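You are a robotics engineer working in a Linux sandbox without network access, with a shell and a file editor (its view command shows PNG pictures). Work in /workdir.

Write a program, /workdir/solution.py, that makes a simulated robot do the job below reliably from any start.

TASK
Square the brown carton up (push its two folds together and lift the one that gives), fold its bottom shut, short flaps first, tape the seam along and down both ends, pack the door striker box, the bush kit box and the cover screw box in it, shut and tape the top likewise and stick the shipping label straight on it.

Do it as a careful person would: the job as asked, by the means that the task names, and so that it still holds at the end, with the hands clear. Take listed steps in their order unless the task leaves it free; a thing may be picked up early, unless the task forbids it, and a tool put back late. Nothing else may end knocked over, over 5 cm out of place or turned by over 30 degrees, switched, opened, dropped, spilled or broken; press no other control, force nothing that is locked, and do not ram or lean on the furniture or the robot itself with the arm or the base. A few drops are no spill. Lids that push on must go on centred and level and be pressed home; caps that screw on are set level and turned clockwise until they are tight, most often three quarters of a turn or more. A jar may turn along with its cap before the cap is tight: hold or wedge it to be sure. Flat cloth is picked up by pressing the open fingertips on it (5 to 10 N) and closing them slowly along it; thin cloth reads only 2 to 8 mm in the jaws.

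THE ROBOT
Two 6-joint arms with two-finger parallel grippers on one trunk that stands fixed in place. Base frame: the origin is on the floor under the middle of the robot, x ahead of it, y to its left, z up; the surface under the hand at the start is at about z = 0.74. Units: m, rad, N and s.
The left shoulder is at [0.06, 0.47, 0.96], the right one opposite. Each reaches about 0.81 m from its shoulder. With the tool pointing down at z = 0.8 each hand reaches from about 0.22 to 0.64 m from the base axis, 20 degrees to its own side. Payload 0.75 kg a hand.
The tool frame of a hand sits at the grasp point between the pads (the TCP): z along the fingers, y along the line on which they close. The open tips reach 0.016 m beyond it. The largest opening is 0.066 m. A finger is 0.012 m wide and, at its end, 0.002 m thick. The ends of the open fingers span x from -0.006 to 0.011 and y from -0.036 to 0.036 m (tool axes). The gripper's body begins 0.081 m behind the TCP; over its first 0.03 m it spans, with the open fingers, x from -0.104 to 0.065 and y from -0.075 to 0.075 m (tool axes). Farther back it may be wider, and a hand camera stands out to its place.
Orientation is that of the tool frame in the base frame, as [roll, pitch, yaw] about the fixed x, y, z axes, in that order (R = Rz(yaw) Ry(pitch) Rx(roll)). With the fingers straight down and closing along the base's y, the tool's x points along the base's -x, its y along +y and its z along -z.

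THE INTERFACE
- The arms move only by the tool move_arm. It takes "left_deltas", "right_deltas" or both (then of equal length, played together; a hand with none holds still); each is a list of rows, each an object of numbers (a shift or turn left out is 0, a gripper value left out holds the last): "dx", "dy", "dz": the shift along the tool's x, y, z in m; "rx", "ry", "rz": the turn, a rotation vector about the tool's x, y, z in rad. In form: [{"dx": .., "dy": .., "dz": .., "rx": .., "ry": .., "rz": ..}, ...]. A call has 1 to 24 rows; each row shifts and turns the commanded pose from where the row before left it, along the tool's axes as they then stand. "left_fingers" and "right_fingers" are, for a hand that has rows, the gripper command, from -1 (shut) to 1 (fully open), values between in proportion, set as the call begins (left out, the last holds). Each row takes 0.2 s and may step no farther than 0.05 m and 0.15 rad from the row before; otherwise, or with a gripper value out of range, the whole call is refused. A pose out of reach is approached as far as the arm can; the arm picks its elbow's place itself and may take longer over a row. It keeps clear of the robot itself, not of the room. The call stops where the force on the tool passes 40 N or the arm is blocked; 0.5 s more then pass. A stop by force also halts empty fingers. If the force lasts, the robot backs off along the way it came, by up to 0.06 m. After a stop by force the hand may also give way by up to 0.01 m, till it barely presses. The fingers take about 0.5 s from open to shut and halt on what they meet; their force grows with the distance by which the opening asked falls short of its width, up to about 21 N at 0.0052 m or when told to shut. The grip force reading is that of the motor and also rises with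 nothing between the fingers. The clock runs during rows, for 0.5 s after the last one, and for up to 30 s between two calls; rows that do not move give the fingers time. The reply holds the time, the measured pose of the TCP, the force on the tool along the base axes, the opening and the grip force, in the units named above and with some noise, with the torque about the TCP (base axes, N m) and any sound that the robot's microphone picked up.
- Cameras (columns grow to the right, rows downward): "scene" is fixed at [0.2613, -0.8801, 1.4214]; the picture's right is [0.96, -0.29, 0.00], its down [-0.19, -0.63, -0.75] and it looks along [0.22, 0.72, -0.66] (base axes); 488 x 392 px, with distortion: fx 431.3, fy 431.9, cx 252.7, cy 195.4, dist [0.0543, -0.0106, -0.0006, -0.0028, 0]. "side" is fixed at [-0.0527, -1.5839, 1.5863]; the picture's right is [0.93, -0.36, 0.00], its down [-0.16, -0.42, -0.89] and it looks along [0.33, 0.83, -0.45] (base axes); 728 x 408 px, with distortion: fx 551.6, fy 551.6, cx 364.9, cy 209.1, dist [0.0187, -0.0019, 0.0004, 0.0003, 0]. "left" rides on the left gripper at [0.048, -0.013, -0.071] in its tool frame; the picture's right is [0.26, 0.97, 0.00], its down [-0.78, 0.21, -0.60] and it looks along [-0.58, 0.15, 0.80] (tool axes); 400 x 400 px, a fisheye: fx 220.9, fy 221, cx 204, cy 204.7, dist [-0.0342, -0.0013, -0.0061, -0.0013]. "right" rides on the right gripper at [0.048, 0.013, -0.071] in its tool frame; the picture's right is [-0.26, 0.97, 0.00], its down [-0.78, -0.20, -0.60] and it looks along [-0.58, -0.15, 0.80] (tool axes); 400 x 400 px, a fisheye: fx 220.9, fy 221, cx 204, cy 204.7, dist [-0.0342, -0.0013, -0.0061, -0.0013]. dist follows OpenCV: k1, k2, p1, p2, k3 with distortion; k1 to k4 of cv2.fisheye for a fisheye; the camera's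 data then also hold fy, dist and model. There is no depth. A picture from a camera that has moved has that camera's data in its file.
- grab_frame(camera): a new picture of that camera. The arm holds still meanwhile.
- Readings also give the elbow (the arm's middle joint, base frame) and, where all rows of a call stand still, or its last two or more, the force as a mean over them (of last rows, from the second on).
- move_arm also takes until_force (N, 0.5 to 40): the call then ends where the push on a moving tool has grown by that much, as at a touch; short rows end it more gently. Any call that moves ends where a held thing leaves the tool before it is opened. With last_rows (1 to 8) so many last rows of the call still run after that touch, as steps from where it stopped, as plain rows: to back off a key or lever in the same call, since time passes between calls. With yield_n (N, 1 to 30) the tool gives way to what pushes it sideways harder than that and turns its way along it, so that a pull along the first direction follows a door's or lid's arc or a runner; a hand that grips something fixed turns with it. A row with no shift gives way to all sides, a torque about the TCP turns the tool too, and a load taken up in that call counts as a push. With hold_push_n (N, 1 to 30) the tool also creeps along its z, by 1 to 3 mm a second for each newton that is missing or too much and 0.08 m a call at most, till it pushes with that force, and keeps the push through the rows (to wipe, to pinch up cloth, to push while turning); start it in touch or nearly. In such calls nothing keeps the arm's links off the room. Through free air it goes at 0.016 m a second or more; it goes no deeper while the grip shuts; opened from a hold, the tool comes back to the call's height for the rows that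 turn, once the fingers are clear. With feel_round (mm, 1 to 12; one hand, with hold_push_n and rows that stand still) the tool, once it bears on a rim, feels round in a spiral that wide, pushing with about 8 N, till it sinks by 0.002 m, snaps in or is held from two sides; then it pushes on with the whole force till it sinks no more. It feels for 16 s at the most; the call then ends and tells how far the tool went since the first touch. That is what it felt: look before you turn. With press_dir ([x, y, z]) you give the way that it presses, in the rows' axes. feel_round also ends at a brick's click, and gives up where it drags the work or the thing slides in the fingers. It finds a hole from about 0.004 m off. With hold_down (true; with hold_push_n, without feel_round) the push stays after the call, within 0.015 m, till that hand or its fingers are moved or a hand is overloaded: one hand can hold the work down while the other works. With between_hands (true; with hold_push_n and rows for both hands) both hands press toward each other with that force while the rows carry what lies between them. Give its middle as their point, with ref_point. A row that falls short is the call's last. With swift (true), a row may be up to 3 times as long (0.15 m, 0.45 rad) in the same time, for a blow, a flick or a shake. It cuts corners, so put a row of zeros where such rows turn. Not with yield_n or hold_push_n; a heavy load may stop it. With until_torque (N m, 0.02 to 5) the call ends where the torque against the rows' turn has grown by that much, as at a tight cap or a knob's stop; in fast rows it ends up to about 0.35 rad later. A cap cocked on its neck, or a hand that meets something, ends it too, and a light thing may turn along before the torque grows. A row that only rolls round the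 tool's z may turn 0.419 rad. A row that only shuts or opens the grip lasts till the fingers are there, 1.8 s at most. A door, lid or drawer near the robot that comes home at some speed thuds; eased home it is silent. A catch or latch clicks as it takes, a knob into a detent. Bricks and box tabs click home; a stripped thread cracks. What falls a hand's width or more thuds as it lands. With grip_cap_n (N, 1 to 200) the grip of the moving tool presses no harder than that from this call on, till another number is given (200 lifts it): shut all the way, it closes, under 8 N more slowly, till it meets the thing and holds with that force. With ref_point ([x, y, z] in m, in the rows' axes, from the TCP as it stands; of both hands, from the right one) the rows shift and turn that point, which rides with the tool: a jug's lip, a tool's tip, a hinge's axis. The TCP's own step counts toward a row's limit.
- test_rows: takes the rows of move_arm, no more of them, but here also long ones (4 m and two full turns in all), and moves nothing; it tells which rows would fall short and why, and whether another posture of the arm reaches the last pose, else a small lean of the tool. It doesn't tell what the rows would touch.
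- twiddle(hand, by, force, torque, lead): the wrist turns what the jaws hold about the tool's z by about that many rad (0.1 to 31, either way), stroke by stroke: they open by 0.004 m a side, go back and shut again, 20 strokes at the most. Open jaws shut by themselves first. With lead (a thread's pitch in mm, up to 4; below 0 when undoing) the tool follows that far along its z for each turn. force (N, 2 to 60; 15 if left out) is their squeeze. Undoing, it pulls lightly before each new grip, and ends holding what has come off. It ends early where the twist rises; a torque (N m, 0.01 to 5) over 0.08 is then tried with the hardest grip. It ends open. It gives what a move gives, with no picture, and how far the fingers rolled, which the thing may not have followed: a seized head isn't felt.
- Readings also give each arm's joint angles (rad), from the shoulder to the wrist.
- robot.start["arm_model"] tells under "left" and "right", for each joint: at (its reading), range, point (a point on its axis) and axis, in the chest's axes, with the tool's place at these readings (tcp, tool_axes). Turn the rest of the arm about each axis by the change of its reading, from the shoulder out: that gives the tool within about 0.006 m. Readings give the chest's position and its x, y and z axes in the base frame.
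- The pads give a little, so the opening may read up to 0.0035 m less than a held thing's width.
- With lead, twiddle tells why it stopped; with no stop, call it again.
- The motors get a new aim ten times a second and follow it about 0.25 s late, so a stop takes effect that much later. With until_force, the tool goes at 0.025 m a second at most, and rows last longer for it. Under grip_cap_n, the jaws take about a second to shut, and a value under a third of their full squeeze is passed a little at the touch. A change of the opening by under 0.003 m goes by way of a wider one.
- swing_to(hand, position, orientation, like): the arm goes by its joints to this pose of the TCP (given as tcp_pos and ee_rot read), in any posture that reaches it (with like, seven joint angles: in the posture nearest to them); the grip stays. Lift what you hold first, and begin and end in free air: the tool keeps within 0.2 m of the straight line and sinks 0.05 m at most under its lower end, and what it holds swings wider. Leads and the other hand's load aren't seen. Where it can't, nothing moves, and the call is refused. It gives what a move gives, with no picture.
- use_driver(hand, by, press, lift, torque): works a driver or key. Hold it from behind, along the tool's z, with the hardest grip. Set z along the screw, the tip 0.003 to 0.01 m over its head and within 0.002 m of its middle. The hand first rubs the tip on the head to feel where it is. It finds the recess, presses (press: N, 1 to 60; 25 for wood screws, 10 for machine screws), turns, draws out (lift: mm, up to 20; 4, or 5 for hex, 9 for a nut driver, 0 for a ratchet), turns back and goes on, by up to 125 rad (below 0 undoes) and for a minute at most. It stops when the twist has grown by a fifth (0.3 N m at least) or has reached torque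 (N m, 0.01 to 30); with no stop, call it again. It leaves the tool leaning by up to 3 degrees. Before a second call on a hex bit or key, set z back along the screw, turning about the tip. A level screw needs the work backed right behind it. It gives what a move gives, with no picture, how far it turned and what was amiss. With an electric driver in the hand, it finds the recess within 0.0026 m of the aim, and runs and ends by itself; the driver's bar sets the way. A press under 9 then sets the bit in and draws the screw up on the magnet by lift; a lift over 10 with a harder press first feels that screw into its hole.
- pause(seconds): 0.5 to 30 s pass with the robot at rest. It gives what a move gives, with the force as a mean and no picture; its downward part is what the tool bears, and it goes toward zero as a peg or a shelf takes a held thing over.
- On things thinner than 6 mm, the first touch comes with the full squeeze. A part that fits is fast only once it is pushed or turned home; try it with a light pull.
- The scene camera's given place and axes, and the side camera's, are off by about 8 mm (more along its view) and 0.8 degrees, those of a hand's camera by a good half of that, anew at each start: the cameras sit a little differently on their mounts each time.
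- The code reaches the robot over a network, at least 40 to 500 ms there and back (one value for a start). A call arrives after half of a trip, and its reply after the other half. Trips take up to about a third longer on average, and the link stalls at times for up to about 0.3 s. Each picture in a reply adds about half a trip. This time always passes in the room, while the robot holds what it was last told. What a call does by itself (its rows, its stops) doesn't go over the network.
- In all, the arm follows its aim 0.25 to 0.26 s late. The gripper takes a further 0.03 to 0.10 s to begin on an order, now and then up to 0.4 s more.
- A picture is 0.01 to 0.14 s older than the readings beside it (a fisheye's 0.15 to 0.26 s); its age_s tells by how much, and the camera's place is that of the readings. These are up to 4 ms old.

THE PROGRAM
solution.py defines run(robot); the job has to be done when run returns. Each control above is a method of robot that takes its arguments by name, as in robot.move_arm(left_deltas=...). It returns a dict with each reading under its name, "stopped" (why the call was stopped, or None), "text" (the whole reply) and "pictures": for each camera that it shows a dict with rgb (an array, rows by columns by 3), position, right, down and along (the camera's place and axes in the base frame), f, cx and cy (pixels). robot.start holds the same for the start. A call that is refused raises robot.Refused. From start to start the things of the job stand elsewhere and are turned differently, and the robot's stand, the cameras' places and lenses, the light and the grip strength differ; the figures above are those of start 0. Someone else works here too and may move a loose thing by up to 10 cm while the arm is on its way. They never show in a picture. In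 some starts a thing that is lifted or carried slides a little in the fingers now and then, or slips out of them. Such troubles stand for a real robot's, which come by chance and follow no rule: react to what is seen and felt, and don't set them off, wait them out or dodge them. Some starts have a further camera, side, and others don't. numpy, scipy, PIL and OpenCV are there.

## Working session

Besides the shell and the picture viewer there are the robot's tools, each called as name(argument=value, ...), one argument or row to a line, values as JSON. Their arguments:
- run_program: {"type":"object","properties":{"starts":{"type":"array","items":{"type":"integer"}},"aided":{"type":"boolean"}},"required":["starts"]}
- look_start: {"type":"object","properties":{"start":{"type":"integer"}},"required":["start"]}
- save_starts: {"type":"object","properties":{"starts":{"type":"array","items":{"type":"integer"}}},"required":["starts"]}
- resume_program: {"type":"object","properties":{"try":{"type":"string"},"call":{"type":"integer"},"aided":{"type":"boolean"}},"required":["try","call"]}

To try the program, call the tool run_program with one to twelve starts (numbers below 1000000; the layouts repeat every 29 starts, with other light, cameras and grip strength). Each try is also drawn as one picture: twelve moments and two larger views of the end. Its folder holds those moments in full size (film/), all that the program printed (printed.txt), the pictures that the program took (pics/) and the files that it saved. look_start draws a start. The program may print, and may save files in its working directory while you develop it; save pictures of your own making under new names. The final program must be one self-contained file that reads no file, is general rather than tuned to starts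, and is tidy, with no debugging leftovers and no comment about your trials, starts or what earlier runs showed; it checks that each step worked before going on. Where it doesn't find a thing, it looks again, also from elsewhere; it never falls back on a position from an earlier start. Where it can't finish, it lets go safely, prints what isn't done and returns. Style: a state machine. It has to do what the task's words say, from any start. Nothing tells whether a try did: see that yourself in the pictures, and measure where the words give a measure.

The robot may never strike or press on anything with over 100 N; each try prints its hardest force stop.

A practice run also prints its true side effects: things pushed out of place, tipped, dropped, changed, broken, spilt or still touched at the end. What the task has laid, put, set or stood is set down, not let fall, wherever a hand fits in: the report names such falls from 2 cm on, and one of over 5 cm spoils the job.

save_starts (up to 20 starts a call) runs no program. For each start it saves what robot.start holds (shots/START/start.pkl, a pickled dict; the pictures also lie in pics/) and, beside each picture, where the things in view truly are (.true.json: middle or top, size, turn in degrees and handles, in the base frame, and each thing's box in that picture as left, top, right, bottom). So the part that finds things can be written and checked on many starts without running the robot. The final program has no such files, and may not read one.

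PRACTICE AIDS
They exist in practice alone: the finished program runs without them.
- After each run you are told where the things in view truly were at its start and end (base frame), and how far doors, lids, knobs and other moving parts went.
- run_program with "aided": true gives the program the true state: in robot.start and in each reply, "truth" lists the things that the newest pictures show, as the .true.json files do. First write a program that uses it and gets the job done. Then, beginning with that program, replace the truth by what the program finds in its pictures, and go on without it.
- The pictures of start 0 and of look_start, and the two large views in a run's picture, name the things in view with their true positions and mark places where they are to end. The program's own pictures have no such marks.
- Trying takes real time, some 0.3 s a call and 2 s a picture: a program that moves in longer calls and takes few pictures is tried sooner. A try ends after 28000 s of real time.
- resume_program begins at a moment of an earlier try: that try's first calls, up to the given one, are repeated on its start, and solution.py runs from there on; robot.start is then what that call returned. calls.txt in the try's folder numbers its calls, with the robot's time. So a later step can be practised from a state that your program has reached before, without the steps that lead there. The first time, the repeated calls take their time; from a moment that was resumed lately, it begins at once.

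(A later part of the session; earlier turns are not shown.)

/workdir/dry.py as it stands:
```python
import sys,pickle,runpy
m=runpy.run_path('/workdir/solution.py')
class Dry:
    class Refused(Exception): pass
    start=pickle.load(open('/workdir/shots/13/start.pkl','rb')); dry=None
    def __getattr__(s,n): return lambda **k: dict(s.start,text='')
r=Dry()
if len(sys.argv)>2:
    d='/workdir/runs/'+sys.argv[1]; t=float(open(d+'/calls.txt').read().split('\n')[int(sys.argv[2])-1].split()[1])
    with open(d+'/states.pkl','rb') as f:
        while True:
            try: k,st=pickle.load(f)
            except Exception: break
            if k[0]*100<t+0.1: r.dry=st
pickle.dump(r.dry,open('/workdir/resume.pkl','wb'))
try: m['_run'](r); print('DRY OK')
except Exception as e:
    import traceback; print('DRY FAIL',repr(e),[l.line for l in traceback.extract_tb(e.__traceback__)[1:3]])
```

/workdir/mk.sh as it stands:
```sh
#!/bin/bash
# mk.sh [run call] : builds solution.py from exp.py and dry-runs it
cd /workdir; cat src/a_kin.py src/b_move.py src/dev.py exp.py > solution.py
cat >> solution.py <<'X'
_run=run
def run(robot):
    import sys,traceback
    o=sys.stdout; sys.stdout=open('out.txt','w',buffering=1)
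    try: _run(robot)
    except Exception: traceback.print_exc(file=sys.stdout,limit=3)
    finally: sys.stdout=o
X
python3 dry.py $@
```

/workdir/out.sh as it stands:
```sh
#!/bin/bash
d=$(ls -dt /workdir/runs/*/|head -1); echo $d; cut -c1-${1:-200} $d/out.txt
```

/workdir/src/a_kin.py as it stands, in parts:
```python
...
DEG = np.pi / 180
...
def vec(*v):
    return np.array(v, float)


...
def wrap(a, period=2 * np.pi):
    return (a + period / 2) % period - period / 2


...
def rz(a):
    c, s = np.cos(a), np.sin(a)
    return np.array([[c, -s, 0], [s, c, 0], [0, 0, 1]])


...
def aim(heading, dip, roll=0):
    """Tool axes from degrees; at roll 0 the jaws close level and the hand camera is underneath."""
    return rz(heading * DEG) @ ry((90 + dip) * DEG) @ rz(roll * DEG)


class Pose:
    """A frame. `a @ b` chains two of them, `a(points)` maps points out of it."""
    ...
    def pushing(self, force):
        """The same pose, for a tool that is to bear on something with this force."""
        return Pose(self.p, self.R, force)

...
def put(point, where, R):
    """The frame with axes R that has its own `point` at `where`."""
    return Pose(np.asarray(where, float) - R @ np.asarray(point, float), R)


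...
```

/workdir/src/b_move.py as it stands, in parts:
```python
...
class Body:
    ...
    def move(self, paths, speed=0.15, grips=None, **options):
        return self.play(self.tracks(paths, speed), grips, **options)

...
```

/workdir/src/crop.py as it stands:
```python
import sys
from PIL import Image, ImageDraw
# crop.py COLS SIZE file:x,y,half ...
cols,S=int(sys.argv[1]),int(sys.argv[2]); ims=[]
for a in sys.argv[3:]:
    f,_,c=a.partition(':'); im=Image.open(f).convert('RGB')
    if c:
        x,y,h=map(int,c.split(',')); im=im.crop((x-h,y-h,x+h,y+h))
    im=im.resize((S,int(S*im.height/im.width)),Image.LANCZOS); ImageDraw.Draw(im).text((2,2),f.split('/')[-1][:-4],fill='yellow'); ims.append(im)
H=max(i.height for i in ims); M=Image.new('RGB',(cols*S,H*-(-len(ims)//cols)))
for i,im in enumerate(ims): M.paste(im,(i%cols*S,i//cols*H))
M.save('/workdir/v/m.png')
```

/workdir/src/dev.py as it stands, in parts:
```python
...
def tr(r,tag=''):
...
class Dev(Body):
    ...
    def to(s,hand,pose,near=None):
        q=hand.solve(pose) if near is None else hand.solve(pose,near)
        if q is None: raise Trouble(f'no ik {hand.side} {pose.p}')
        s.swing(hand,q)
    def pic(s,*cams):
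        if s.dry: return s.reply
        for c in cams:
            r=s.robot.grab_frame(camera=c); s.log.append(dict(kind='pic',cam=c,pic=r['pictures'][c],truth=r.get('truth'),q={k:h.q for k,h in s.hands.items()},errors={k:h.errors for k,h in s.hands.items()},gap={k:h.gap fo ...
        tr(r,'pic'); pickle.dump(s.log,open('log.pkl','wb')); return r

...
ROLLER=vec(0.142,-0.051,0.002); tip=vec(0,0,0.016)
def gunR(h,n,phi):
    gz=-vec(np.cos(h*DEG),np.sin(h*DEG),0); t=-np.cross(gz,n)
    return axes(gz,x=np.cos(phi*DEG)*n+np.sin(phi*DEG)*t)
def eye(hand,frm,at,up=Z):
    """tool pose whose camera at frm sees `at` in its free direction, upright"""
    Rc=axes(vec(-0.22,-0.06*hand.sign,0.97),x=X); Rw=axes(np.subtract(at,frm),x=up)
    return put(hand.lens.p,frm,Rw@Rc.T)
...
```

resume_program(
  try="045_start13",
  call=118,
  aided=true,
)

```text
start 13: the program ran to its end; ended at 291 s after 16 calls; force stops 0; side effects: sp carton back bottom is still touched; sp carton front bottom is still touched; sp gun is still touched; picture: runs/046_start13/film.png
truly, at the start (base frame, m): brown carton middle [0.44, -0.125, 0.742], turned -90.0 degrees; door striker box middle [0.323, 0.072, 0.761], turned -169.0 degrees; brown carton inside top [0.395, -0.125, 0.818], turned -90.0 degrees; bush kit box middle [0.507, 0.082, 0.758], turned -10.0 degrees; cover screw box middle [0.472, 0.201, 0.755], turned -42.0 degrees; shipping label middle [0.588, 0.13, 0.815], turned -90.0 degrees; brown carton left bottom flap middle [0.355, -0.09, 0.748], turned to 0.0 degrees (shut 90.0, open 0.0); brown carton front bottom flap middle [0.351, -0.125, 0.742], turned to 0.0 degrees (shut 90.0, open 0.0); brown carton left wall middle [0.44, -0.09, 0.748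], turned to 2.0 degrees (shut 90.0, open 0.0); brown carton back bottom flap middle [0.351, -0.275, 0.751], turned to 0.0 degrees (shut 90.0, open 0.0); brown carton back wall middle [0.44, -0.275, 0.751], turned to 178.0 degrees (shut 90.0, open 0.0); brown carton right bottom flap middle [0.355, -0.31, 0.744], turned to -0.0 degrees (shut 90.0, open 0.0); brown carton left top flap middle [0.525, -0.09, 0.748], turned to 0.0 degrees (shut 90.0, open 0.0); brown carton right wall middle [0.44, -0.31, 0.744], turned to 2.0 degrees (shut 90.0, open 0.0); brown carton front top flap middle [0.529, -0.125, 0.742], turned to 0.0 degrees (shut 90.0, open 0.0); brown carton back top flap middle [0.529, -0.275, 0.751], turned to 0.0 degrees (shut 90.0, open 0.0)
truly, at the end (base frame, m): brown carton middle [0.295, -0.095, 0.866], turned -89.0 degrees; door striker box middle [0.323, 0.072, 0.761], turned -169.0 degrees; brown carton inside top [0.372, -0.094, 0.911], turned -89.0 degrees; bush kit box middle [0.507, 0.082, 0.758], turned -10.0 degrees; cover screw box middle [0.472, 0.201, 0.755], turned -42.0 degrees; shipping label middle [0.588, 0.13, 0.815], turned -90.0 degrees; brown carton left bottom flap middle [0.369, -0.024, 0.913], turned to 90.0 degrees (shut 90.0, open 0.0); brown carton left wall middle [0.371, 0.014, 0.866], turned to 87.4 degrees (shut 90.0, open 0.0); red tape gun middle [0.376, -0.188, 1.145], turned -49.0 degrees; brown carton front bottom flap middle [0.333, -0.095, 0.917], turned to 90.3 degrees (shut 90.0, open 0.0); brown carton back bottom flap middle [0.41, -0.1, 0.917], turned to 90.3 degrees (shut 90.0, open 0.0); brown carton back wall middle [0.448, -0.1, 0.866], turned to 92.6 degrees (shut 90.0, open 0.0); brown carton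 right bottom flap middle [0.374, -0.171, 0.913], turned to 90.0 degrees (shut 90.0, open 0.0); brown carton left top flap middle [0.371, 0.014, 0.781], turned to 0.0 degrees (shut 90.0, open 0.0); brown carton back top flap middle [0.449, -0.1, 0.778], turned to -0.7 degrees (shut 90.0, open 0.0); brown carton front top flap middle [0.296, -0.095, 0.778], turned to 1.6 degrees (shut 90.0, open 0.0)
truly, parts that move: brown carton left bottom flap turns from 90 (shut) to 0 (open) degrees: 0 at the start, 0 to 90 on the way, 90 at the end; brown carton front bottom flap turns from 90 (shut) to 0 (open) degrees: 0 at the start, 0 to 90.3 on the way, 90.3 at the end; brown carton left wall turns from 90 (shut) to 0 (open) degrees: 2 at the start, 2 to 88.4 on the way, 87.4 at the end; brown carton back bottom flap turns from 90 (shut) to 0 (open) degrees: 0 at the start, 0 to 90.3 on the way, 90.3 at the end; brown carton back wall turns from 90 (shut) to 0 (open) degrees: 178 at the start, 91.6 to 178 on the way, 92.6 at the end; brown carton right bottom flap turns from 90 (shut) to 0 (open) degrees: -0 at the start, -0 to 90 on the way, 90 at the end; brown carton left top flap turns from 90 (shut) to 0 (open) degrees: 0 at the start, 0 to 0 on the way, 0 at the end; brown carton right wall turns from 90 (shut) to 0 (open) degrees: 2 at the start, 2 to 88.4 on the way, 87.4 at the end
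```

```bash
cd /workdir; ./out.sh 260 | cut -c1-200; python3 src/crop.py 4 400 $(for f in $(ls runs/046_start13/pics/*scene.png | tail -8); do echo $f:205,170,90; done)
```

```text
/workdir/runs/046_start13/
r 273.9 r2 [ 0.378 -0.347  1.089] e [ 1. -0.  0.] [ 0.  0. -0.] F [ 3.  3. -2.] g21.8 
   T pic carton [0.295, -0.095, 0.866] y-89 t90 bbf=89.7 fbf=90 ftf=1.5 lbf=89.7 lw=87.4 rbf=89.7 rw=87.4 gun [0.374, -0.346, 1.033] y81 t93
r 276.9 r7 [ 0.379 -0.283  1.142] e [ 1. -0. -6.] [-0.  1. -0.] F [-2. -4. -7.] g21.8 
   T pic carton [0.295, -0.095, 0.866] y-89 t90 bbf=89.7 fbf=90 ftf=1.5 lbf=89.7 lw=87.4 rbf=89.7 gun [0.374, -0.301, 1.084] y-42 t92
r 280.7 r12 [ 0.381 -0.164  1.142] e [ 3. -1. -7.] [-0.  1.  0.] F [-3. -5. -6.] g21.8 
   T pic carton [0.295, -0.095, 0.866] y-89 t90 bbf=89.7 fbf=90 ftf=1.5 lbf=89.7 lw=87.4 rbf=89.7 gun [0.377, -0.199, 1.092] y-87 t91
r 282.3 r15 [ 0.381 -0.164  1.124] e [ 4. -1. -1.] [-1.  0.  0.] F [1. 3. 7.] g21.8 ['heard: rip']
   T pic carton [0.295, -0.095, 0.866] y-89 t90 bbf=90.3 fbf=90.3 ftf=1.6 lbf=90 lw=87.4 rbf=90 gun [0.379, -0.199, 1.08] y-84 t92
r 284.1 r17 [ 0.381 -0.134  1.124] e [ 4. -2. -1.] [-0.  0.  0.] F [-1. -5.  2.] g21.8 ['heard: rip']
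   T pic carton [0.295, -0.095, 0.866] y-89 t90 bbf=90.3 fbf=90.3 ftf=1.6 lbf=90 lw=87.4 rbf=90 gun [0.379, -0.17, 1.081] y-86 t91
r 285.9 r20 [ 0.382 -0.104  1.124] e [ 5. -1. -1.] [-0.  0.  0.] F [-1. -7.  2.] g21.8 ['heard: rip']
   T pic carton [0.295, -0.095, 0.866] y-89 t90 bbf=90.3 fbf=90.3 ftf=1.6 lbf=90 lw=87.4 rbf=90 rw=87.4 gun [0.381, -0.14, 1.08] y-86 t91
r 287.6 r23 [ 0.382 -0.104  1.162] e [ 2.  1. -8.] [-0.  1.  0.] F [-1. -7. -7.] g21.8 
   T pic carton [0.295, -0.095, 0.866] y-89 t90 bbf=90.3 fbf=90.3 ftf=1.6 lbf=90 lw=87.4 rbf=90 rw=87.4 gun [0.377, -0.136, 1.111] y-88 t90
r 290.4 r26 [ 0.381 -0.173  1.202] e [ 3.  2. -4.] [-0.  1.  0.] F [ 2.  5. -0.] g21.8 
   T pic carton [0.295, -0.095, 0.866] y-89 t90 bbf=90.3 fbf=90.3 ftf=1.6 lbf=90 lw=87.4 rbf=90 rw=87.4 gun [0.377, -0.188, 1.145] y-49 t91
```

View /workdir/v/m.png

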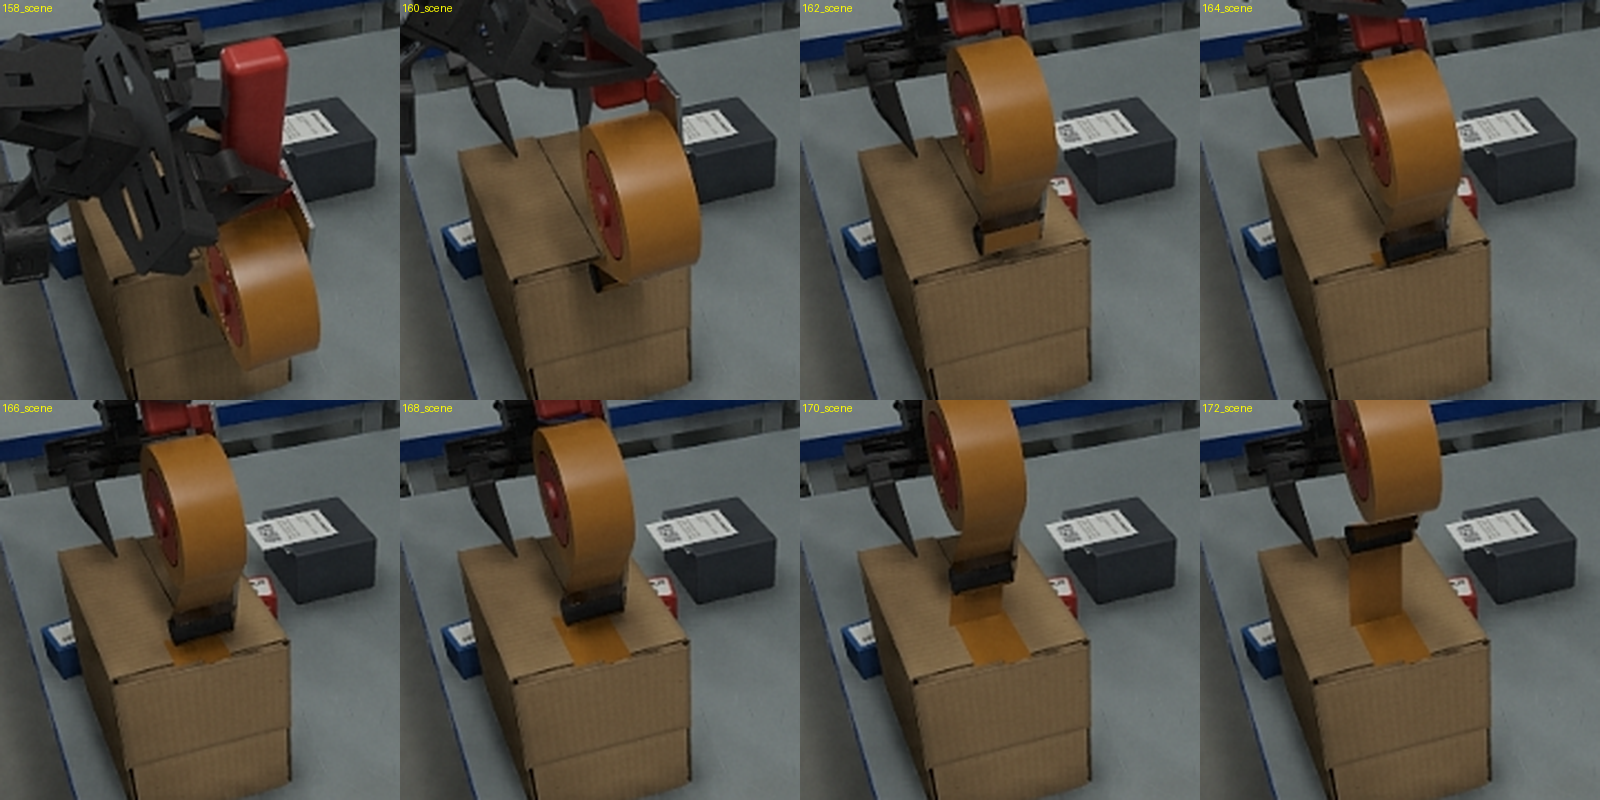

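```bash
cd /workdir
cat >> src/dev.py <<'E'
def cart(b,default,top=0.9185):
    t={t['name']:t for t in b.reply.get('truth') or []}
    if b.dry or 'brown carton inside' not in t: return Pose((*default,top))
    i=t['brown carton inside']; p=i.get('centre') or i.get('top')
    print('   cart',p,t['brown carton']['yaw'])
    return Pose((p[0],p[1],top),rz(wrap((t['brown carton']['yaw']+90)*DEG,np.pi)))
GH=Pose((-0.052,-0.017,-0.005),aim(0,56,0))
E
cat > exp.py <<'E'
def run(robot):
    b=Dev(robot,13); L,R=b.left,b.right
    R.load=(0.7,R.load[1])
    b.move({R:R.aim+vec(0.04,0,0.08)}); b.move({L:L.aim+vec(0.0,-0.08,0)},0.03)
    T=cart(b,(0.375,-0.175))-Y*0.003
    def P(y,z,psi,f=(0,0,0)): return (T@put(ROLLER,(0,y,z),gunR(0,-Z,psi))@GH).pushing(T.R@vec(*f))
    def look(): b.pic('scene')
    b.move({R:[P(-0.145,0.03,5),P(-0.14,-0.035,5)]},0.08)
    b.move({R:[P(-0.125,-0.035,5),P(-0.125,-0.035,5,(0,4,0))]},0.03)
    b.move({R:P(-0.125,-0.035,5,(0,6,0))},0.03)
    b.move({R:P(-0.125,-0.035,5,(0,8,0))},0.03); look()
    b.move({R:P(-0.125,0.0,5,(0,8,2))},0.03); look()
    b.move({R:[P(-0.125,0.02,0),P(-0.105,0.02,-10),P(-0.105,0.0115,-10,(0,0,-10))]},0.04); look()
    b.move({R:P(0.0,0.0115,-10,(0,2,-12))},0.04); look()
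    b.move({L:L.aim.pushing((0,0,0))+Z*0.03},0.05); b.move({L:L.aim+vec(0.05,0.2,0.0)}); look()
    b.move({R:P(0.11,0.0115,-20,(0,2,-12))},0.04); look()
E
./mk.sh 045_start13 113 2>&1 | grep -vE '^   ' | tail -19
```

```text
r [ 0.417 -0.357  1.124] [ 0.39 -0.52  2.17 -0.31  0.49 -2.31]
l [ 0.375 -0.098  0.935] [ 0.95  0.71  1.05  0.55  0.81 -0.92]
r [ 0.382 -0.369  1.074] [ 0.54 -0.59  2.36 -0.75  0.57 -2.05]
r [ 0.382 -0.354  1.074] [ 0.61 -0.56  2.34 -0.81  0.62 -1.95]
r [ 0.382 -0.354  1.074] [ 0.61 -0.56  2.34 -0.81  0.62 -1.95]
r [ 0.382 -0.354  1.074] [ 0.61 -0.56  2.34 -0.81  0.62 -1.95]
r [ 0.382 -0.354  1.109] [ 0.61 -0.58  2.23 -0.71  0.7  -2.09]
r [ 0.382 -0.283  1.127] [ 0.94 -0.34  2.   -0.94  1.08 -1.98]
r [ 0.382 -0.178  1.127] [ 1.12 -0.04  1.7  -0.96  1.23 -1.87]
l [ 0.375 -0.098  0.965] [ 0.95  0.69  0.98  0.52  0.89 -0.87]
l [0.425 0.102 0.965] [ 0.58  0.31  1.62  0.77  0.89 -1.42]
r [ 0.382 -0.034  1.124] [ 1.26  0.52  0.94 -0.99  1.54 -2.11]
DRY OK
```

resume_program(
  try="045_start13",
  call=113,
  aided=true,
)

```text
start 13: the program ran to its end; ended at 293 s after 18 calls; force stops 0; side effects: sp gun is still touched; picture: runs/047_start13/film.png
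truly, at the start (base frame, m): brown carton middle [0.44, -0.125, 0.742], turned -90.0 degrees; door striker box middle [0.323, 0.072, 0.761], turned -169.0 degrees; brown carton inside top [0.395, -0.125, 0.818], turned -90.0 degrees; bush kit box middle [0.507, 0.082, 0.758], turned -10.0 degrees; cover screw box middle [0.472, 0.201, 0.755], turned -42.0 degrees; shipping label middle [0.588, 0.13, 0.815], turned -90.0 degrees; brown carton left bottom flap middle [0.355, -0.09, 0.748], turned to 0.0 degrees (shut 90.0, open 0.0); brown carton front bottom flap middle [0.351, -0.125, 0.742], turned to 0.0 degrees (shut 90.0, open 0.0); brown carton left wall middle [0.44, -0.09, 0.748], turned to 2.0 degrees (shut 90.0, open 0.0); brown carton back bottom flap middle [0.351, -0.275, 0.751], turned to 0.0 degrees (shut 90.0, open 0.0); brown carton back wall middle [0.44, -0.275, 0.751], turned to 178.0 degrees (shut 90.0, open 0.0); brown carton right bottom flap middle [0.355, -0.31, 0.744], turned to -0.0 degrees (shut 90.0, open 0.0); brown carton left top flap middle [0.525, -0.09, 0.748], turned to 0.0 degrees (shut 90.0, open 0.0); brown carton right wall middle [0.44, -0.31, 0.744], turned to 2.0 degrees (shut 90.0, open 0.0); brown carton front top flap middle [0.529, -0.125, 0.742], turned to 0.0 degrees (shut 90.0, open 0.0); brown carton back top flap middle [0.529, -0.275, 0.751], turned to 0.0 degrees (shut 90.0, open 0.0)
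truly, at the end (base frame, m): brown carton middle [0.301, -0.169, 0.866], turned -89.0 degrees; door striker box middle [0.323, 0.072, 0.761], turned -169.0 degrees; brown carton inside top [0.378, -0.168, 0.911], turned -89.0 degrees; bush kit box middle [0.507, 0.082, 0.758], turned -10.0 degrees; cover screw box middle [0.472, 0.201, 0.755], turned -42.0 degrees; shipping label middle [0.588, 0.13, 0.815], turned -90.0 degrees; red tape gun middle [0.381, -0.077, 1.077], turned -90.0 degrees; brown carton left wall middle [0.377, -0.06, 0.866], turned to 87.5 degrees (shut 90.0, open 0.0); brown carton left bottom flap middle [0.375, -0.098, 0.913], turned to 90.0 degrees (shut 90.0, open 0.0); brown carton front bottom flap middle [0.339, -0.169, 0.917], turned to 90.2 degrees (shut 90.0, open 0.0); brown carton back bottom flap middle [0.416, -0.174, 0.917], turned to 90.3 degrees (shut 90.0, open 0.0); brown carton left top flap middle [0.377, -0.06, 0.782], turned to 0.0 degrees (shut 90.0, open 0.0); label feeder middle [0.621, 0.13, 0.777], turned -90.0 degrees; brown carton right bottom flap middle [0.38, -0.245, 0.913], turned to 90.0 degrees (shut 90.0, open 0.0); brown carton back wall middle [0.455, -0.174, 0.866], turned to 92.5 degrees (shut 90.0, open 0.0); brown carton back top flap middle [0.455, -0.174, 0.778], turned to 0.2 degrees (shut 90.0, open 0.0)
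truly, parts that move: brown carton left bottom flap turns from 90 (shut) to 0 (open) degrees: 0 at the start, 0 to 90 on the way, 90 at the end; brown carton front bottom flap turns from 90 (shut) to 0 (open) degrees: 0 at the start, 0 to 90.3 on the way, 90.2 at the end; brown carton left wall turns from 90 (shut) to 0 (open) degrees: 2 at the start, 2 to 88.4 on the way, 87.5 at the end; brown carton back bottom flap turns from 90 (shut) to 0 (open) degrees: 0 at the start, 0 to 90.3 on the way, 90.3 at the end; brown carton back wall turns from 90 (shut) to 0 (open) degrees: 178 at the start, 91.6 to 178 on the way, 92.5 at the end; brown carton right bottom flap turns from 90 (shut) to 0 (open) degrees: -0 at the start, -0 to 90 on the way, 90 at the end; brown carton left top flap turns from 90 (shut) to 0 (open) degrees: 0 at the start, 0 to 0 on the way, 0 at the end; brown carton right wall turns from 90 (shut) to 0 (open) degrees: 2 at the start, 2 to 88.4 on the way, 87.5 at the end
```

```bash
cd /workdir; ./out.sh 260 | cut -c1-200; python3 src/crop.py 3 400 $(for f in $(ls runs/047_start13/pics/*scene.png | tail -6); do echo $f:215,200,110; done)
```

```text
/workdir/runs/047_start13/
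r 267.2 r2 [ 0.417 -0.357  1.124] e [ 1. -0. -3.] [ 0.  0. -0.] F [-3. -1. -7.] g21.8 
l 270.6 r5 [ 0.375 -0.098  0.935] e [ 9.  8. -0.] [1. 0. 1.] F [-3.  8.  9.] g65.1 
r 272.9 r8 [ 0.382 -0.369  1.074] e [ 2. -1. -2.] [ 0.  0. -0.] F [ 0. -1. -2.] g21.8 
r 274.5 r10 [ 0.382 -0.354  1.074] e [ 1.  4. -4.] [1. 1. 1.] F [-3. -3. -7.] g21.8 
r 275.3 r11 [ 0.382 -0.354  1.074] e [ 1.  5. -3.] [1. 1. 1.] F [-1. -2. -5.] g21.8 
r 276.1 r12 [ 0.382 -0.354  1.074] e [ 1.  5. -3.] [1. 1. 1.] F [-2. -6. -8.] g21.8 
   T pic carton [0.301, -0.169, 0.866] y-89 t90 bbf=89.6 fbf=90 lbf=89.7 lw=87.4 rbf=89.7 rw=87.4 gun [0.377, -0.361, 1.017] y69 t92
r 278.1 r15 [ 0.382 -0.354  1.109] e [-1.  8.  3.] [ 2. -0.  2.] F [ 1. -2. -7.] g21.8 
   T pic carton [0.301, -0.169, 0.866] y-89 t90 bbf=89.6 fbf=90 lbf=89.7 lw=87.4 rbf=89.7 gun [0.377, -0.357, 1.058] y65 t93
r 281.5 r19 [ 0.382 -0.283  1.127] e [ 2. -3. -9.] [-1.  1. -0.] F [ 0. -1.  2.] g21.8 ['heard: rip']
   T pic carton [0.301, -0.169, 0.866] y-89 t90 bbf=90.2 fbf=90.3 lbf=90 lw=87.4 rbf=90 gun [0.378, -0.313, 1.07] y-84 t91
r 285.1 r24 [ 0.382 -0.178  1.127] e [ 5. -1. -4.] [-1.  0.  0.] F [-2. -4.  1.] g24.6 ['heard: rip, rip']
   T pic carton [0.301, -0.169, 0.866] y-89 t90 bbf=90.3 fbf=90.3 lbf=90 lw=87.5 rbf=90 rw=87.5 gun [0.381, -0.217, 1.08] y-88 t88
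l 286.4 r27 [ 0.375 -0.098  0.965] e [-1.  1. -3.] [ 0. -0. -0.] F [ 0.  0. -3.] g65.9 
l 288.4 r30 [0.425 0.102 0.965] e [ 2.  2. -1.] [-0. -0.  0.] F [ 5. -3. -0.] g65.9 
   T pic carton [0.301, -0.169, 0.866] y-89 t90 bbf=90.3 fbf=90.3 lbf=90 lw=87.5 rbf=90 rw=87.5 gun [0.381, -0.216, 1.08] y-88 t88
r 293.0 r36 [ 0.382 -0.034  1.124] e [ 5. -0. -9.] [-0.  2.  1.] F [-3. -8. -1.] g24.2 ['heard: rip, rip, rip, rip']
   T pic carton [0.301, -0.169, 0.866] y-89 t90 bbf=90.3 fbf=90.2 lbf=90 lw=87.5 rbf=90 gun [0.381, -0.077, 1.077] y-90 t86
```

View /workdir/v/m.png

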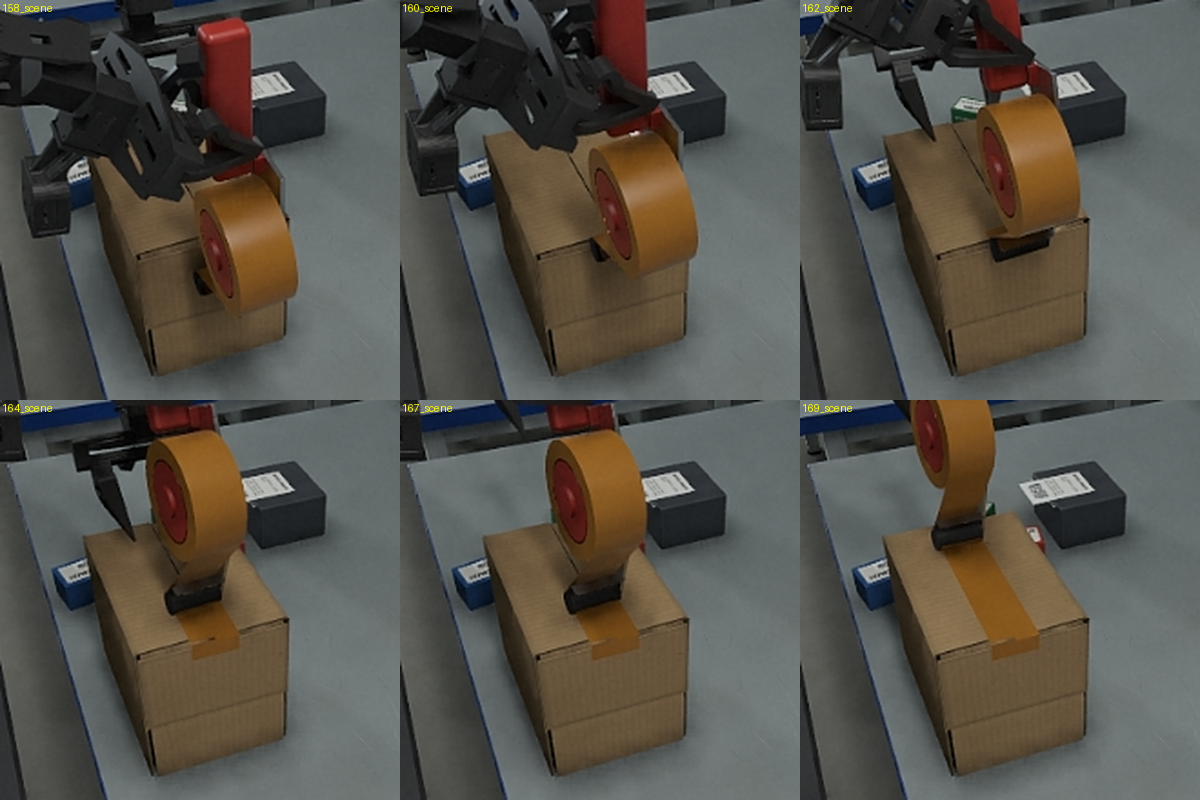

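```bash
cd /workdir
tail -3 runs/047_start13/calls.txt
cat > exp.py <<'E'
def run(robot):
    b=Dev(robot,13); L,R=b.left,b.right
    T=Pose((0.375,-0.1715,0.9185),rz(0*DEG))
    def P(y,z,psi,f=(0,0,0)): return (T@put(ROLLER,(0,y,z),gunR(0,-Z,psi))@GH).pushing(T.R@vec(*f))
    def look(): b.pic('left')
    b.to(L,eye(L,(0.48,0.07,0.9),(0.385,-0.06,0.9))); look()
    b.move({R:P(0.128,0.0115,-20)},0.03); look()
    for z in (-0.005,-0.02,-0.035,-0.05):
        b.move({R:P(0.128,z,-20)},0.03); look()
    for psi in (-5,10):
        b.move({R:P(0.135,-0.05,psi)},0.03); look()
E
./mk.sh 047_start13 130 2>&1 | grep -vE '^   ' | tail -19
```

```text
129 288.5 s grab_frame
130 293.0 s move_arm
131 293.1 s grab_frame
DRY FAIL Trouble('no ik left [0.4227479  0.00790214 0.86322559]') ['b.to(L,eye(L,(0.48,0.07,0.9),(0.385,-0.06,0.9))); look()', "if q is None: raise Trouble(f'no ik {hand.side} {pose.p}')"]
```

resume_program(
  try="047_start13",
  call=130,
  aided=true,
)

```text
start 13: the program ran to its end; ended at 293 s after 0 calls; force stops 0; side effects: none; picture: runs/048_start13/film.png
truly, at the start (base frame, m): brown carton middle [0.44, -0.125, 0.742], turned -90.0 degrees; door striker box middle [0.323, 0.072, 0.761], turned -169.0 degrees; brown carton inside top [0.395, -0.125, 0.818], turned -90.0 degrees; bush kit box middle [0.507, 0.082, 0.758], turned -10.0 degrees; cover screw box middle [0.472, 0.201, 0.755], turned -42.0 degrees; shipping label middle [0.588, 0.13, 0.815], turned -90.0 degrees; brown carton left bottom flap middle [0.355, -0.09, 0.748], turned to 0.0 degrees (shut 90.0, open 0.0); brown carton front bottom flap middle [0.351, -0.125, 0.742], turned to 0.0 degrees (shut 90.0, open 0.0); brown carton left wall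 middle [0.44, -0.09, 0.748], turned to 2.0 degrees (shut 90.0, open 0.0); brown carton back bottom flap middle [0.351, -0.275, 0.751], turned to 0.0 degrees (shut 90.0, open 0.0); brown carton back wall middle [0.44, -0.275, 0.751], turned to 178.0 degrees (shut 90.0, open 0.0); brown carton right bottom flap middle [0.355, -0.31, 0.744], turned to -0.0 degrees (shut 90.0, open 0.0); brown carton left top flap middle [0.525, -0.09, 0.748], turned to 0.0 degrees (shut 90.0, open 0.0); brown carton right wall middle [0.44, -0.31, 0.744], turned to 2.0 degrees (shut 90.0, open 0.0); brown carton front top flap middle [0.529, -0.125, 0.742], turned to 0.0 degrees (shut 90.0, open 0.0); brown carton back top flap middle [0.529, -0.275, 0.751], turned to 0.0 degrees (shut 90.0, open 0.0)
truly, at the end (base frame, m): brown carton middle [0.303, -0.17, 0.866], turned -90.0 degrees; door striker box middle [0.323, 0.072, 0.761], turned -169.0 degrees; brown carton inside top [0.38, -0.169, 0.911], turned -90.0 degrees; bush kit box middle [0.507, 0.082, 0.758], turned -10.0 degrees; cover screw box middle [0.472, 0.201, 0.755], turned -42.0 degrees; shipping label middle [0.588, 0.13, 0.815], turned -90.0 degrees; brown carton left wall middle [0.379, -0.061, 0.866], turned to 87.4 degrees (shut 90.0, open 0.0); brown carton left bottom flap middle [0.378, -0.099, 0.914], turned to 88.8 degrees (shut 90.0, open 0.0); brown carton front bottom flap middle [0.334, -0.169, 0.94], turned to 53.0 degrees (shut 90.0, open 0.0); brown carton back bottom flap middle [0.426, -0.175, 0.94], turned to 52.7 degrees (shut 90.0, open 0.0); brown carton left top flap middle [0.379, -0.061, 0.782], turned to 0.0 degrees (shut 90.0, open 0.0); label feeder middle [0.621, 0.13, 0.777], turned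 -90.0 degrees; brown carton back wall middle [0.457, -0.175, 0.866], turned to 92.6 degrees (shut 90.0, open 0.0); brown carton right bottom flap middle [0.382, -0.246, 0.914], turned to 88.8 degrees (shut 90.0, open 0.0); brown carton back top flap middle [0.456, -0.175, 0.778], turned to 0.7 degrees (shut 90.0, open 0.0); brown carton front top flap middle [0.303, -0.17, 0.778], turned to 0.3 degrees (shut 90.0, open 0.0)
truly, parts that move: brown carton left bottom flap turns from 90 (shut) to 0 (open) degrees: 0 at the start, 0 to 89.7 on the way, 88.8 at the end; brown carton front bottom flap turns from 90 (shut) to 0 (open) degrees: 0 at the start, 0 to 90 on the way, 53 at the end; brown carton left wall turns from 90 (shut) to 0 (open) degrees: 2 at the start, 2 to 87.5 on the way, 87.4 at the end; brown carton back bottom flap turns from 90 (shut) to 0 (open) degrees: 0 at the start, 0 to 89.6 on the way, 52.7 at the end; brown carton back wall turns from 90 (shut) to 0 (open) degrees: 178 at the start, 92.5 to 178 on the way, 92.6 at the end; brown carton right bottom flap turns from 90 (shut) to 0 (open) degrees: -0 at the start, -0 to 88.8 on the way, 88.8 at the end; brown carton left top flap turns from 90 (shut) to 0 (open) degrees: 0 at the start, 0 to 0 on the way, 0 at the end; brown carton right wall turns from 90 (shut) to 0 (open) degrees: 2 at the start, 2 to 87.5 on the way, 87.4 at the end
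```

```bash
cd /workdir; ./out.sh 260 | cut -c1-200; python3 src/crop.py 4 400 $(for f in $(ls runs/048_start13/pics/*left.png | tail -8); do echo $f:200,250,150; done)
```

```text
/workdir/runs/048_start13/
Traceback (most recent call last):
  File "solution.py", line 453, in run
    try: _run(robot)
         ~~~~^^^^^^^
  File "solution.py", line 439, in run
    b=Dev(robot,13); L,R=b.left,b.right
  File "solution.py", line 392, in __init__
    if norm(s.hands[h].reading.p-robot.start[h+'_tcp_pos'])>0.006: raise Trouble('STATE MISMATCH')
                                                                   ^^^^^^^^^^^^^^^^^^^^^^^^^^^^^^^
<run_path>.Trouble: STATE MISMATCHls: cannot access 'runs/048_start13/pics/*left.png': No such file or directory
Traceback (most recent call last):
  File "/workdir/src/crop.py", line 10, in <module>
    H=max(i.height for i in ims); M=Image.new('RGB',(cols*S,H*-(-len(ims)//cols)))
ValueError: max() iterable argument is empty
```

View /workdir/v/m.png

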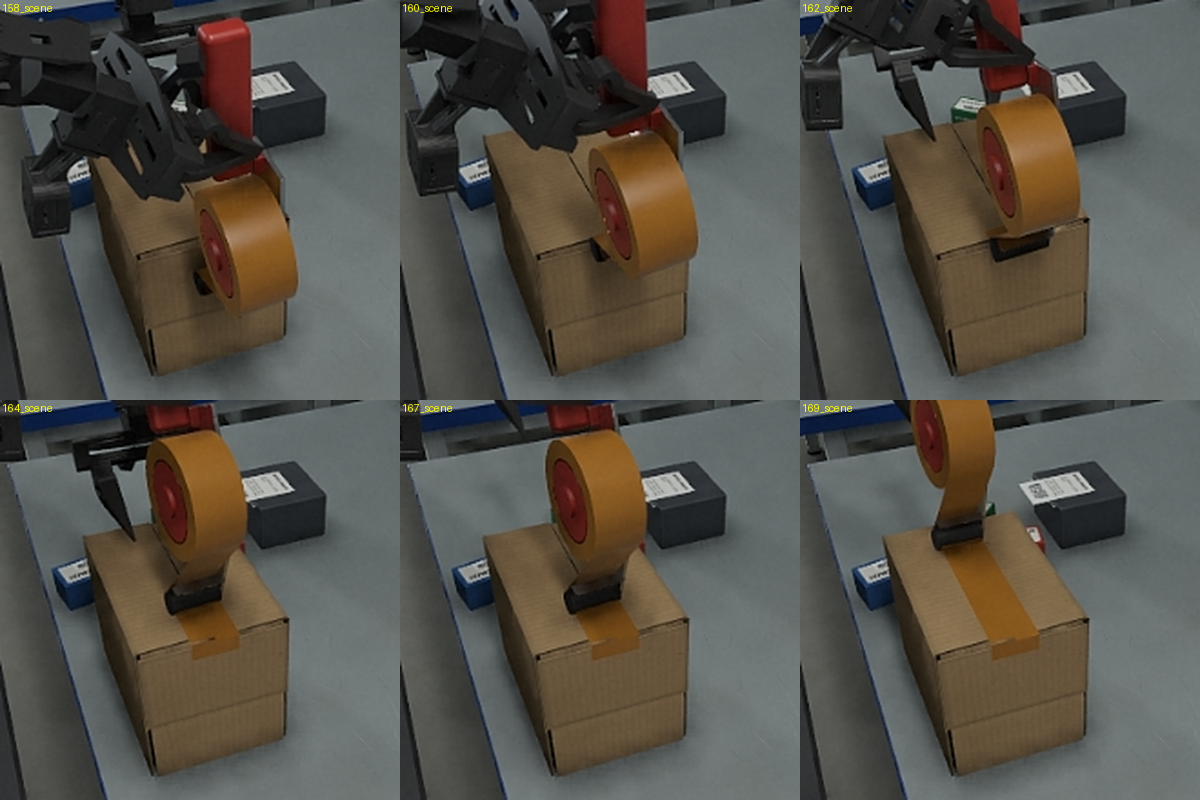

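View /workdir/runs/048_start13/film.png

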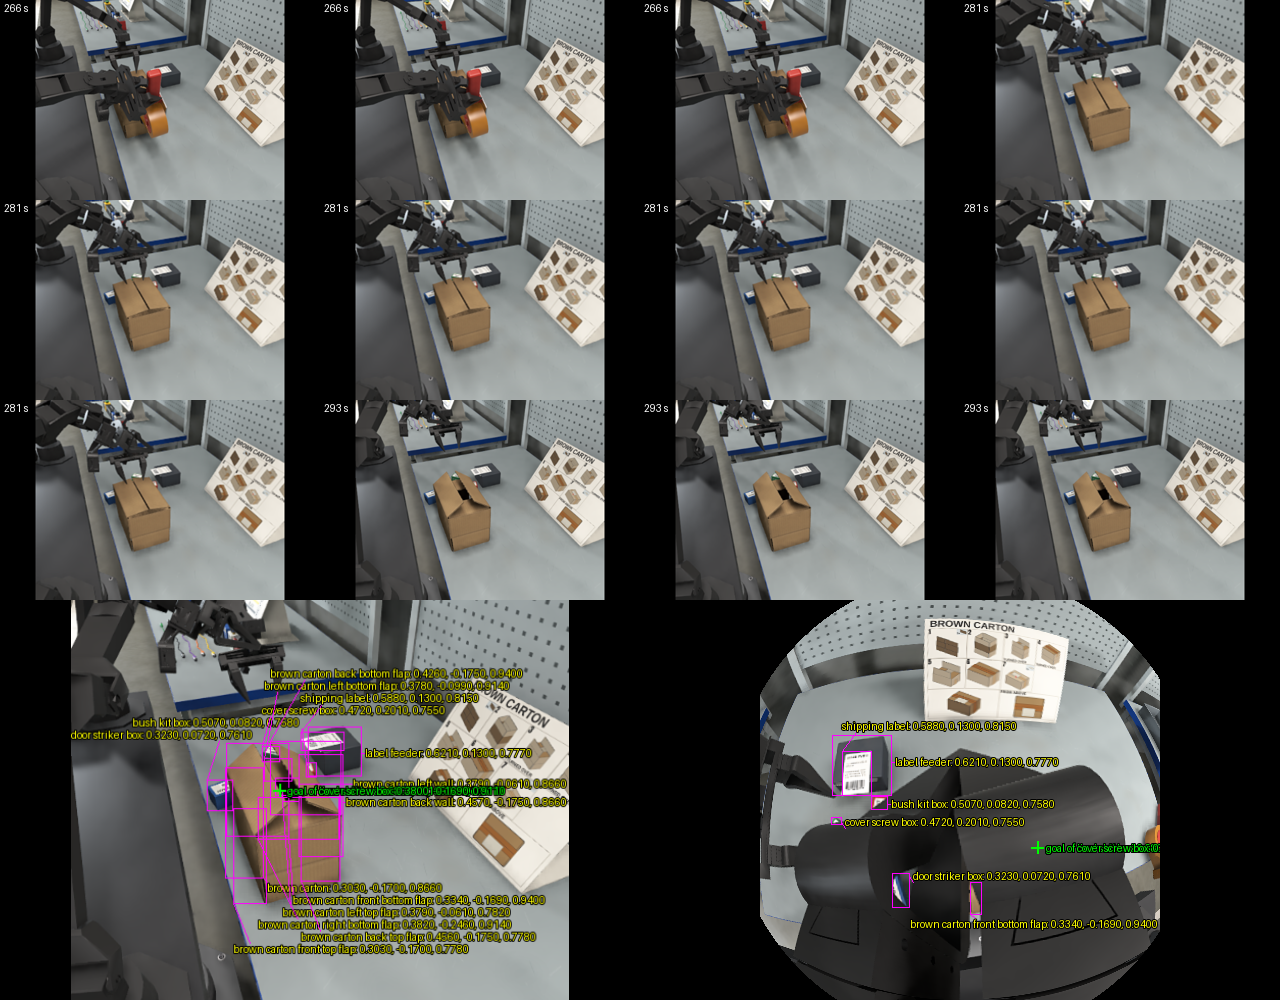

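```bash
cd /workdir; diff <(cat runs/047_start13/calls.txt) <(cat runs/048_start13/calls.txt) | head -20
```

```text
116,131c116,130
< 116 272.9 s move_arm
< 117 274.5 s move_arm
< 118 275.3 s move_arm
< 119 276.1 s move_arm
< 120 276.2 s grab_frame
< 121 278.1 s move_arm
< 122 278.2 s grab_frame
< 123 281.5 s move_arm
< 124 281.6 s grab_frame
< 125 285.1 s move_arm
< 126 285.1 s grab_frame
< 127 286.4 s move_arm
< 128 288.4 s move_arm
< 129 288.5 s grab_frame
< 130 293.0 s move_arm
< 131 293.1 s grab_frame
---
> 116 272.8 s move_arm
> 117 274.2 s move_arm
```

```bash
cd /workdir; paste runs/047_start13/calls.txt runs/048_start13/calls.txt | tail -42; ls runs/048_start13 runs/048_start13/film runs/048_start13/pics
```

```text
90 231.5 s move_arm	90 231.5 s move_arm
91 232.9 s move_arm	91 232.9 s move_arm
92 233.9 s move_arm	92 233.9 s move_arm
93 235.7 s move_arm	93 235.7 s move_arm
94 239.5 s move_arm	94 239.5 s move_arm
95 240.9 s move_arm	95 240.9 s move_arm
96 241.8 s move_arm	96 241.8 s move_arm
97 242.6 s move_arm	97 242.6 s move_arm
98 243.4 s move_arm	98 243.4 s move_arm
99 244.4 s move_arm	99 244.4 s move_arm
100 245.6 s move_arm	100 245.6 s move_arm
101 246.4 s move_arm	101 246.4 s move_arm
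102 247.6 s move_arm	102 247.6 s move_arm
103 250.7 s move_arm	103 250.7 s move_arm
104 252.9 s move_arm	104 252.9 s move_arm
105 253.7 s move_arm	105 253.7 s move_arm
106 255.2 s move_arm	106 255.2 s move_arm
107 258.5 s move_arm	107 258.5 s move_arm
108 258.6 s grab_frame	108 258.6 s grab_frame
109 259.9 s move_arm	109 259.9 s move_arm
110 264.9 s move_arm	110 264.9 s move_arm
111 265.7 s move_arm	111 265.7 s move_arm
112 265.8 s grab_frame	112 265.8 s grab_frame
113 265.9 s grab_frame	113 265.9 s grab_frame
114 267.2 s move_arm	114 267.2 s move_arm
115 270.6 s move_arm	115 270.6 s move_arm
116 272.9 s move_arm	116 272.8 s move_arm
117 274.5 s move_arm	117 274.2 s move_arm
118 275.3 s move_arm	118 275.1 s move_arm
119 276.1 s move_arm	119 275.9 s move_arm
120 276.2 s grab_frame	120 276.0 s grab_frame
121 278.1 s move_arm	121 277.9 s move_arm
122 278.2 s grab_frame	122 278.0 s grab_frame
123 281.5 s move_arm	123 281.2 s move_arm
124 281.6 s grab_frame	124 281.3 s grab_frame
125 285.1 s move_arm	125 284.8 s move_arm
126 285.1 s grab_frame	126 284.9 s grab_frame
127 286.4 s move_arm	127 286.2 s move_arm
128 288.4 s move_arm	128 288.2 s move_arm
129 288.5 s grab_frame	129 288.3 s grab_frame
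130 293.0 s move_arm	130 292.8 s move_arm
131 293.1 s grab_frame	
runs/048_start13:
calls.txt
film
film.png
out.txt
printed.txt
solution.py

runs/048_start13/film:
00_266s.png
01_266s.png
02_266s.png
03_281s.png
04_281s.png
05_281s.png
06_281s.png
07_281s.png
08_281s.png
09_293s.png
10_293s.png
11_293s.pngls: cannot access 'runs/048_start13/pics': No such file or directory
```

```bash
cd /workdir; cp exp.py exp_far.py; cat > exp.py <<'E'
def run(robot):
    print(robot.start.get('text'))
    if type(robot).__name__=='Dry': return
    for c in ('scene','side','right'): tr(robot.grab_frame(camera=c))
E
./mk.sh 048_start13 117 2>&1 | tail -1
```

```text
FileNotFoundError: [Errno 2] No such file or directory: '/workdir/runs/048_start13/states.pkl'
```

resume_program(
  try="048_start13",
  call=117,
  aided=true,
)

```text
start 13: the program ran to its end; ended at 275 s after 3 calls; force stops 0; side effects: sp carton back bottom is still touched; sp carton front bottom is still touched; sp gun is still touched; picture: runs/049_start13/film.png
truly, at the start (base frame, m): brown carton middle [0.44, -0.125, 0.742], turned -90.0 degrees; door striker box middle [0.323, 0.072, 0.761], turned -169.0 degrees; brown carton inside top [0.395, -0.125, 0.818], turned -90.0 degrees; bush kit box middle [0.507, 0.082, 0.758], turned -10.0 degrees; cover screw box middle [0.472, 0.201, 0.755], turned -42.0 degrees; shipping label middle [0.588, 0.13, 0.815], turned -90.0 degrees; brown carton left bottom flap middle [0.355, -0.09, 0.748], turned to 0.0 degrees (shut 90.0, open 0.0); brown carton front bottom flap middle [0.351, -0.125, 0.742], turned to 0.0 degrees (shut 90.0, open 0.0); brown carton left wall middle [0.44, -0.09, 0.748], turned to 2.0 degrees (shut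 90.0, open 0.0); brown carton back bottom flap middle [0.351, -0.275, 0.751], turned to 0.0 degrees (shut 90.0, open 0.0); brown carton back wall middle [0.44, -0.275, 0.751], turned to 178.0 degrees (shut 90.0, open 0.0); brown carton right bottom flap middle [0.355, -0.31, 0.744], turned to -0.0 degrees (shut 90.0, open 0.0); brown carton left top flap middle [0.525, -0.09, 0.748], turned to 0.0 degrees (shut 90.0, open 0.0); brown carton right wall middle [0.44, -0.31, 0.744], turned to 2.0 degrees (shut 90.0, open 0.0); brown carton front top flap middle [0.529, -0.125, 0.742], turned to 0.0 degrees (shut 90.0, open 0.0); brown carton back top flap middle [0.529, -0.275, 0.751], turned to 0.0 degrees (shut 90.0, open 0.0)
truly, at the end (base frame, m): brown carton middle [0.301, -0.169, 0.866], turned -89.0 degrees; door striker box middle [0.323, 0.072, 0.761], turned -169.0 degrees; brown carton inside top [0.378, -0.168, 0.911], turned -89.0 degrees; bush kit box middle [0.507, 0.082, 0.758], turned -10.0 degrees; cover screw box middle [0.472, 0.201, 0.755], turned -42.0 degrees; shipping label middle [0.588, 0.13, 0.815], turned -90.0 degrees; brown carton left bottom flap middle [0.376, -0.098, 0.913], turned to 89.7 degrees (shut 90.0, open 0.0); brown carton left wall middle [0.377, -0.059, 0.866], turned to 87.4 degrees (shut 90.0, open 0.0); red tape gun middle [0.377, -0.361, 1.017], turned 71.0 degrees; brown carton front bottom flap middle [0.34, -0.169, 0.917], turned to 90.0 degrees (shut 90.0, open 0.0); brown carton back bottom flap middle [0.417, -0.174, 0.917], turned to 89.6 degrees (shut 90.0, open 0.0); brown carton back wall middle [0.455, -0.174, 0.866], turned to 92.6 degrees (shut 90.0, open 0.0); brown carton right bottom flap middle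 [0.381, -0.245, 0.913], turned to 89.7 degrees (shut 90.0, open 0.0); brown carton left top flap middle [0.377, -0.059, 0.782], turned to 0.0 degrees (shut 90.0, open 0.0); brown carton back top flap middle [0.455, -0.174, 0.778], turned to 0.6 degrees (shut 90.0, open 0.0); brown carton front top flap middle [0.302, -0.169, 0.778], turned to 0.3 degrees (shut 90.0, open 0.0)
truly, parts that move: brown carton left bottom flap turns from 90 (shut) to 0 (open) degrees: 0 at the start, 0 to 89.7 on the way, 89.7 at the end; brown carton front bottom flap turns from 90 (shut) to 0 (open) degrees: 0 at the start, 0 to 90 on the way, 90 at the end; brown carton left wall turns from 90 (shut) to 0 (open) degrees: 2 at the start, 2 to 87.4 on the way, 87.4 at the end; brown carton back bottom flap turns from 90 (shut) to 0 (open) degrees: 0 at the start, 0 to 89.6 on the way, 89.6 at the end; brown carton back wall turns from 90 (shut) to 0 (open) degrees: 178 at the start, 92.6 to 178 on the way, 92.6 at the end; brown carton right bottom flap turns from 90 (shut) to 0 (open) degrees: -0 at the start, -0 to 89.7 on the way, 89.7 at the end; brown carton left top flap turns from 90 (shut) to 0 (open) degrees: 0 at the start, 0 to 0 on the way, 0 at the end; brown carton right wall turns from 90 (shut) to 0 (open) degrees: 2 at the start, 2 to 87.4 on the way, 87.4 at the end
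```

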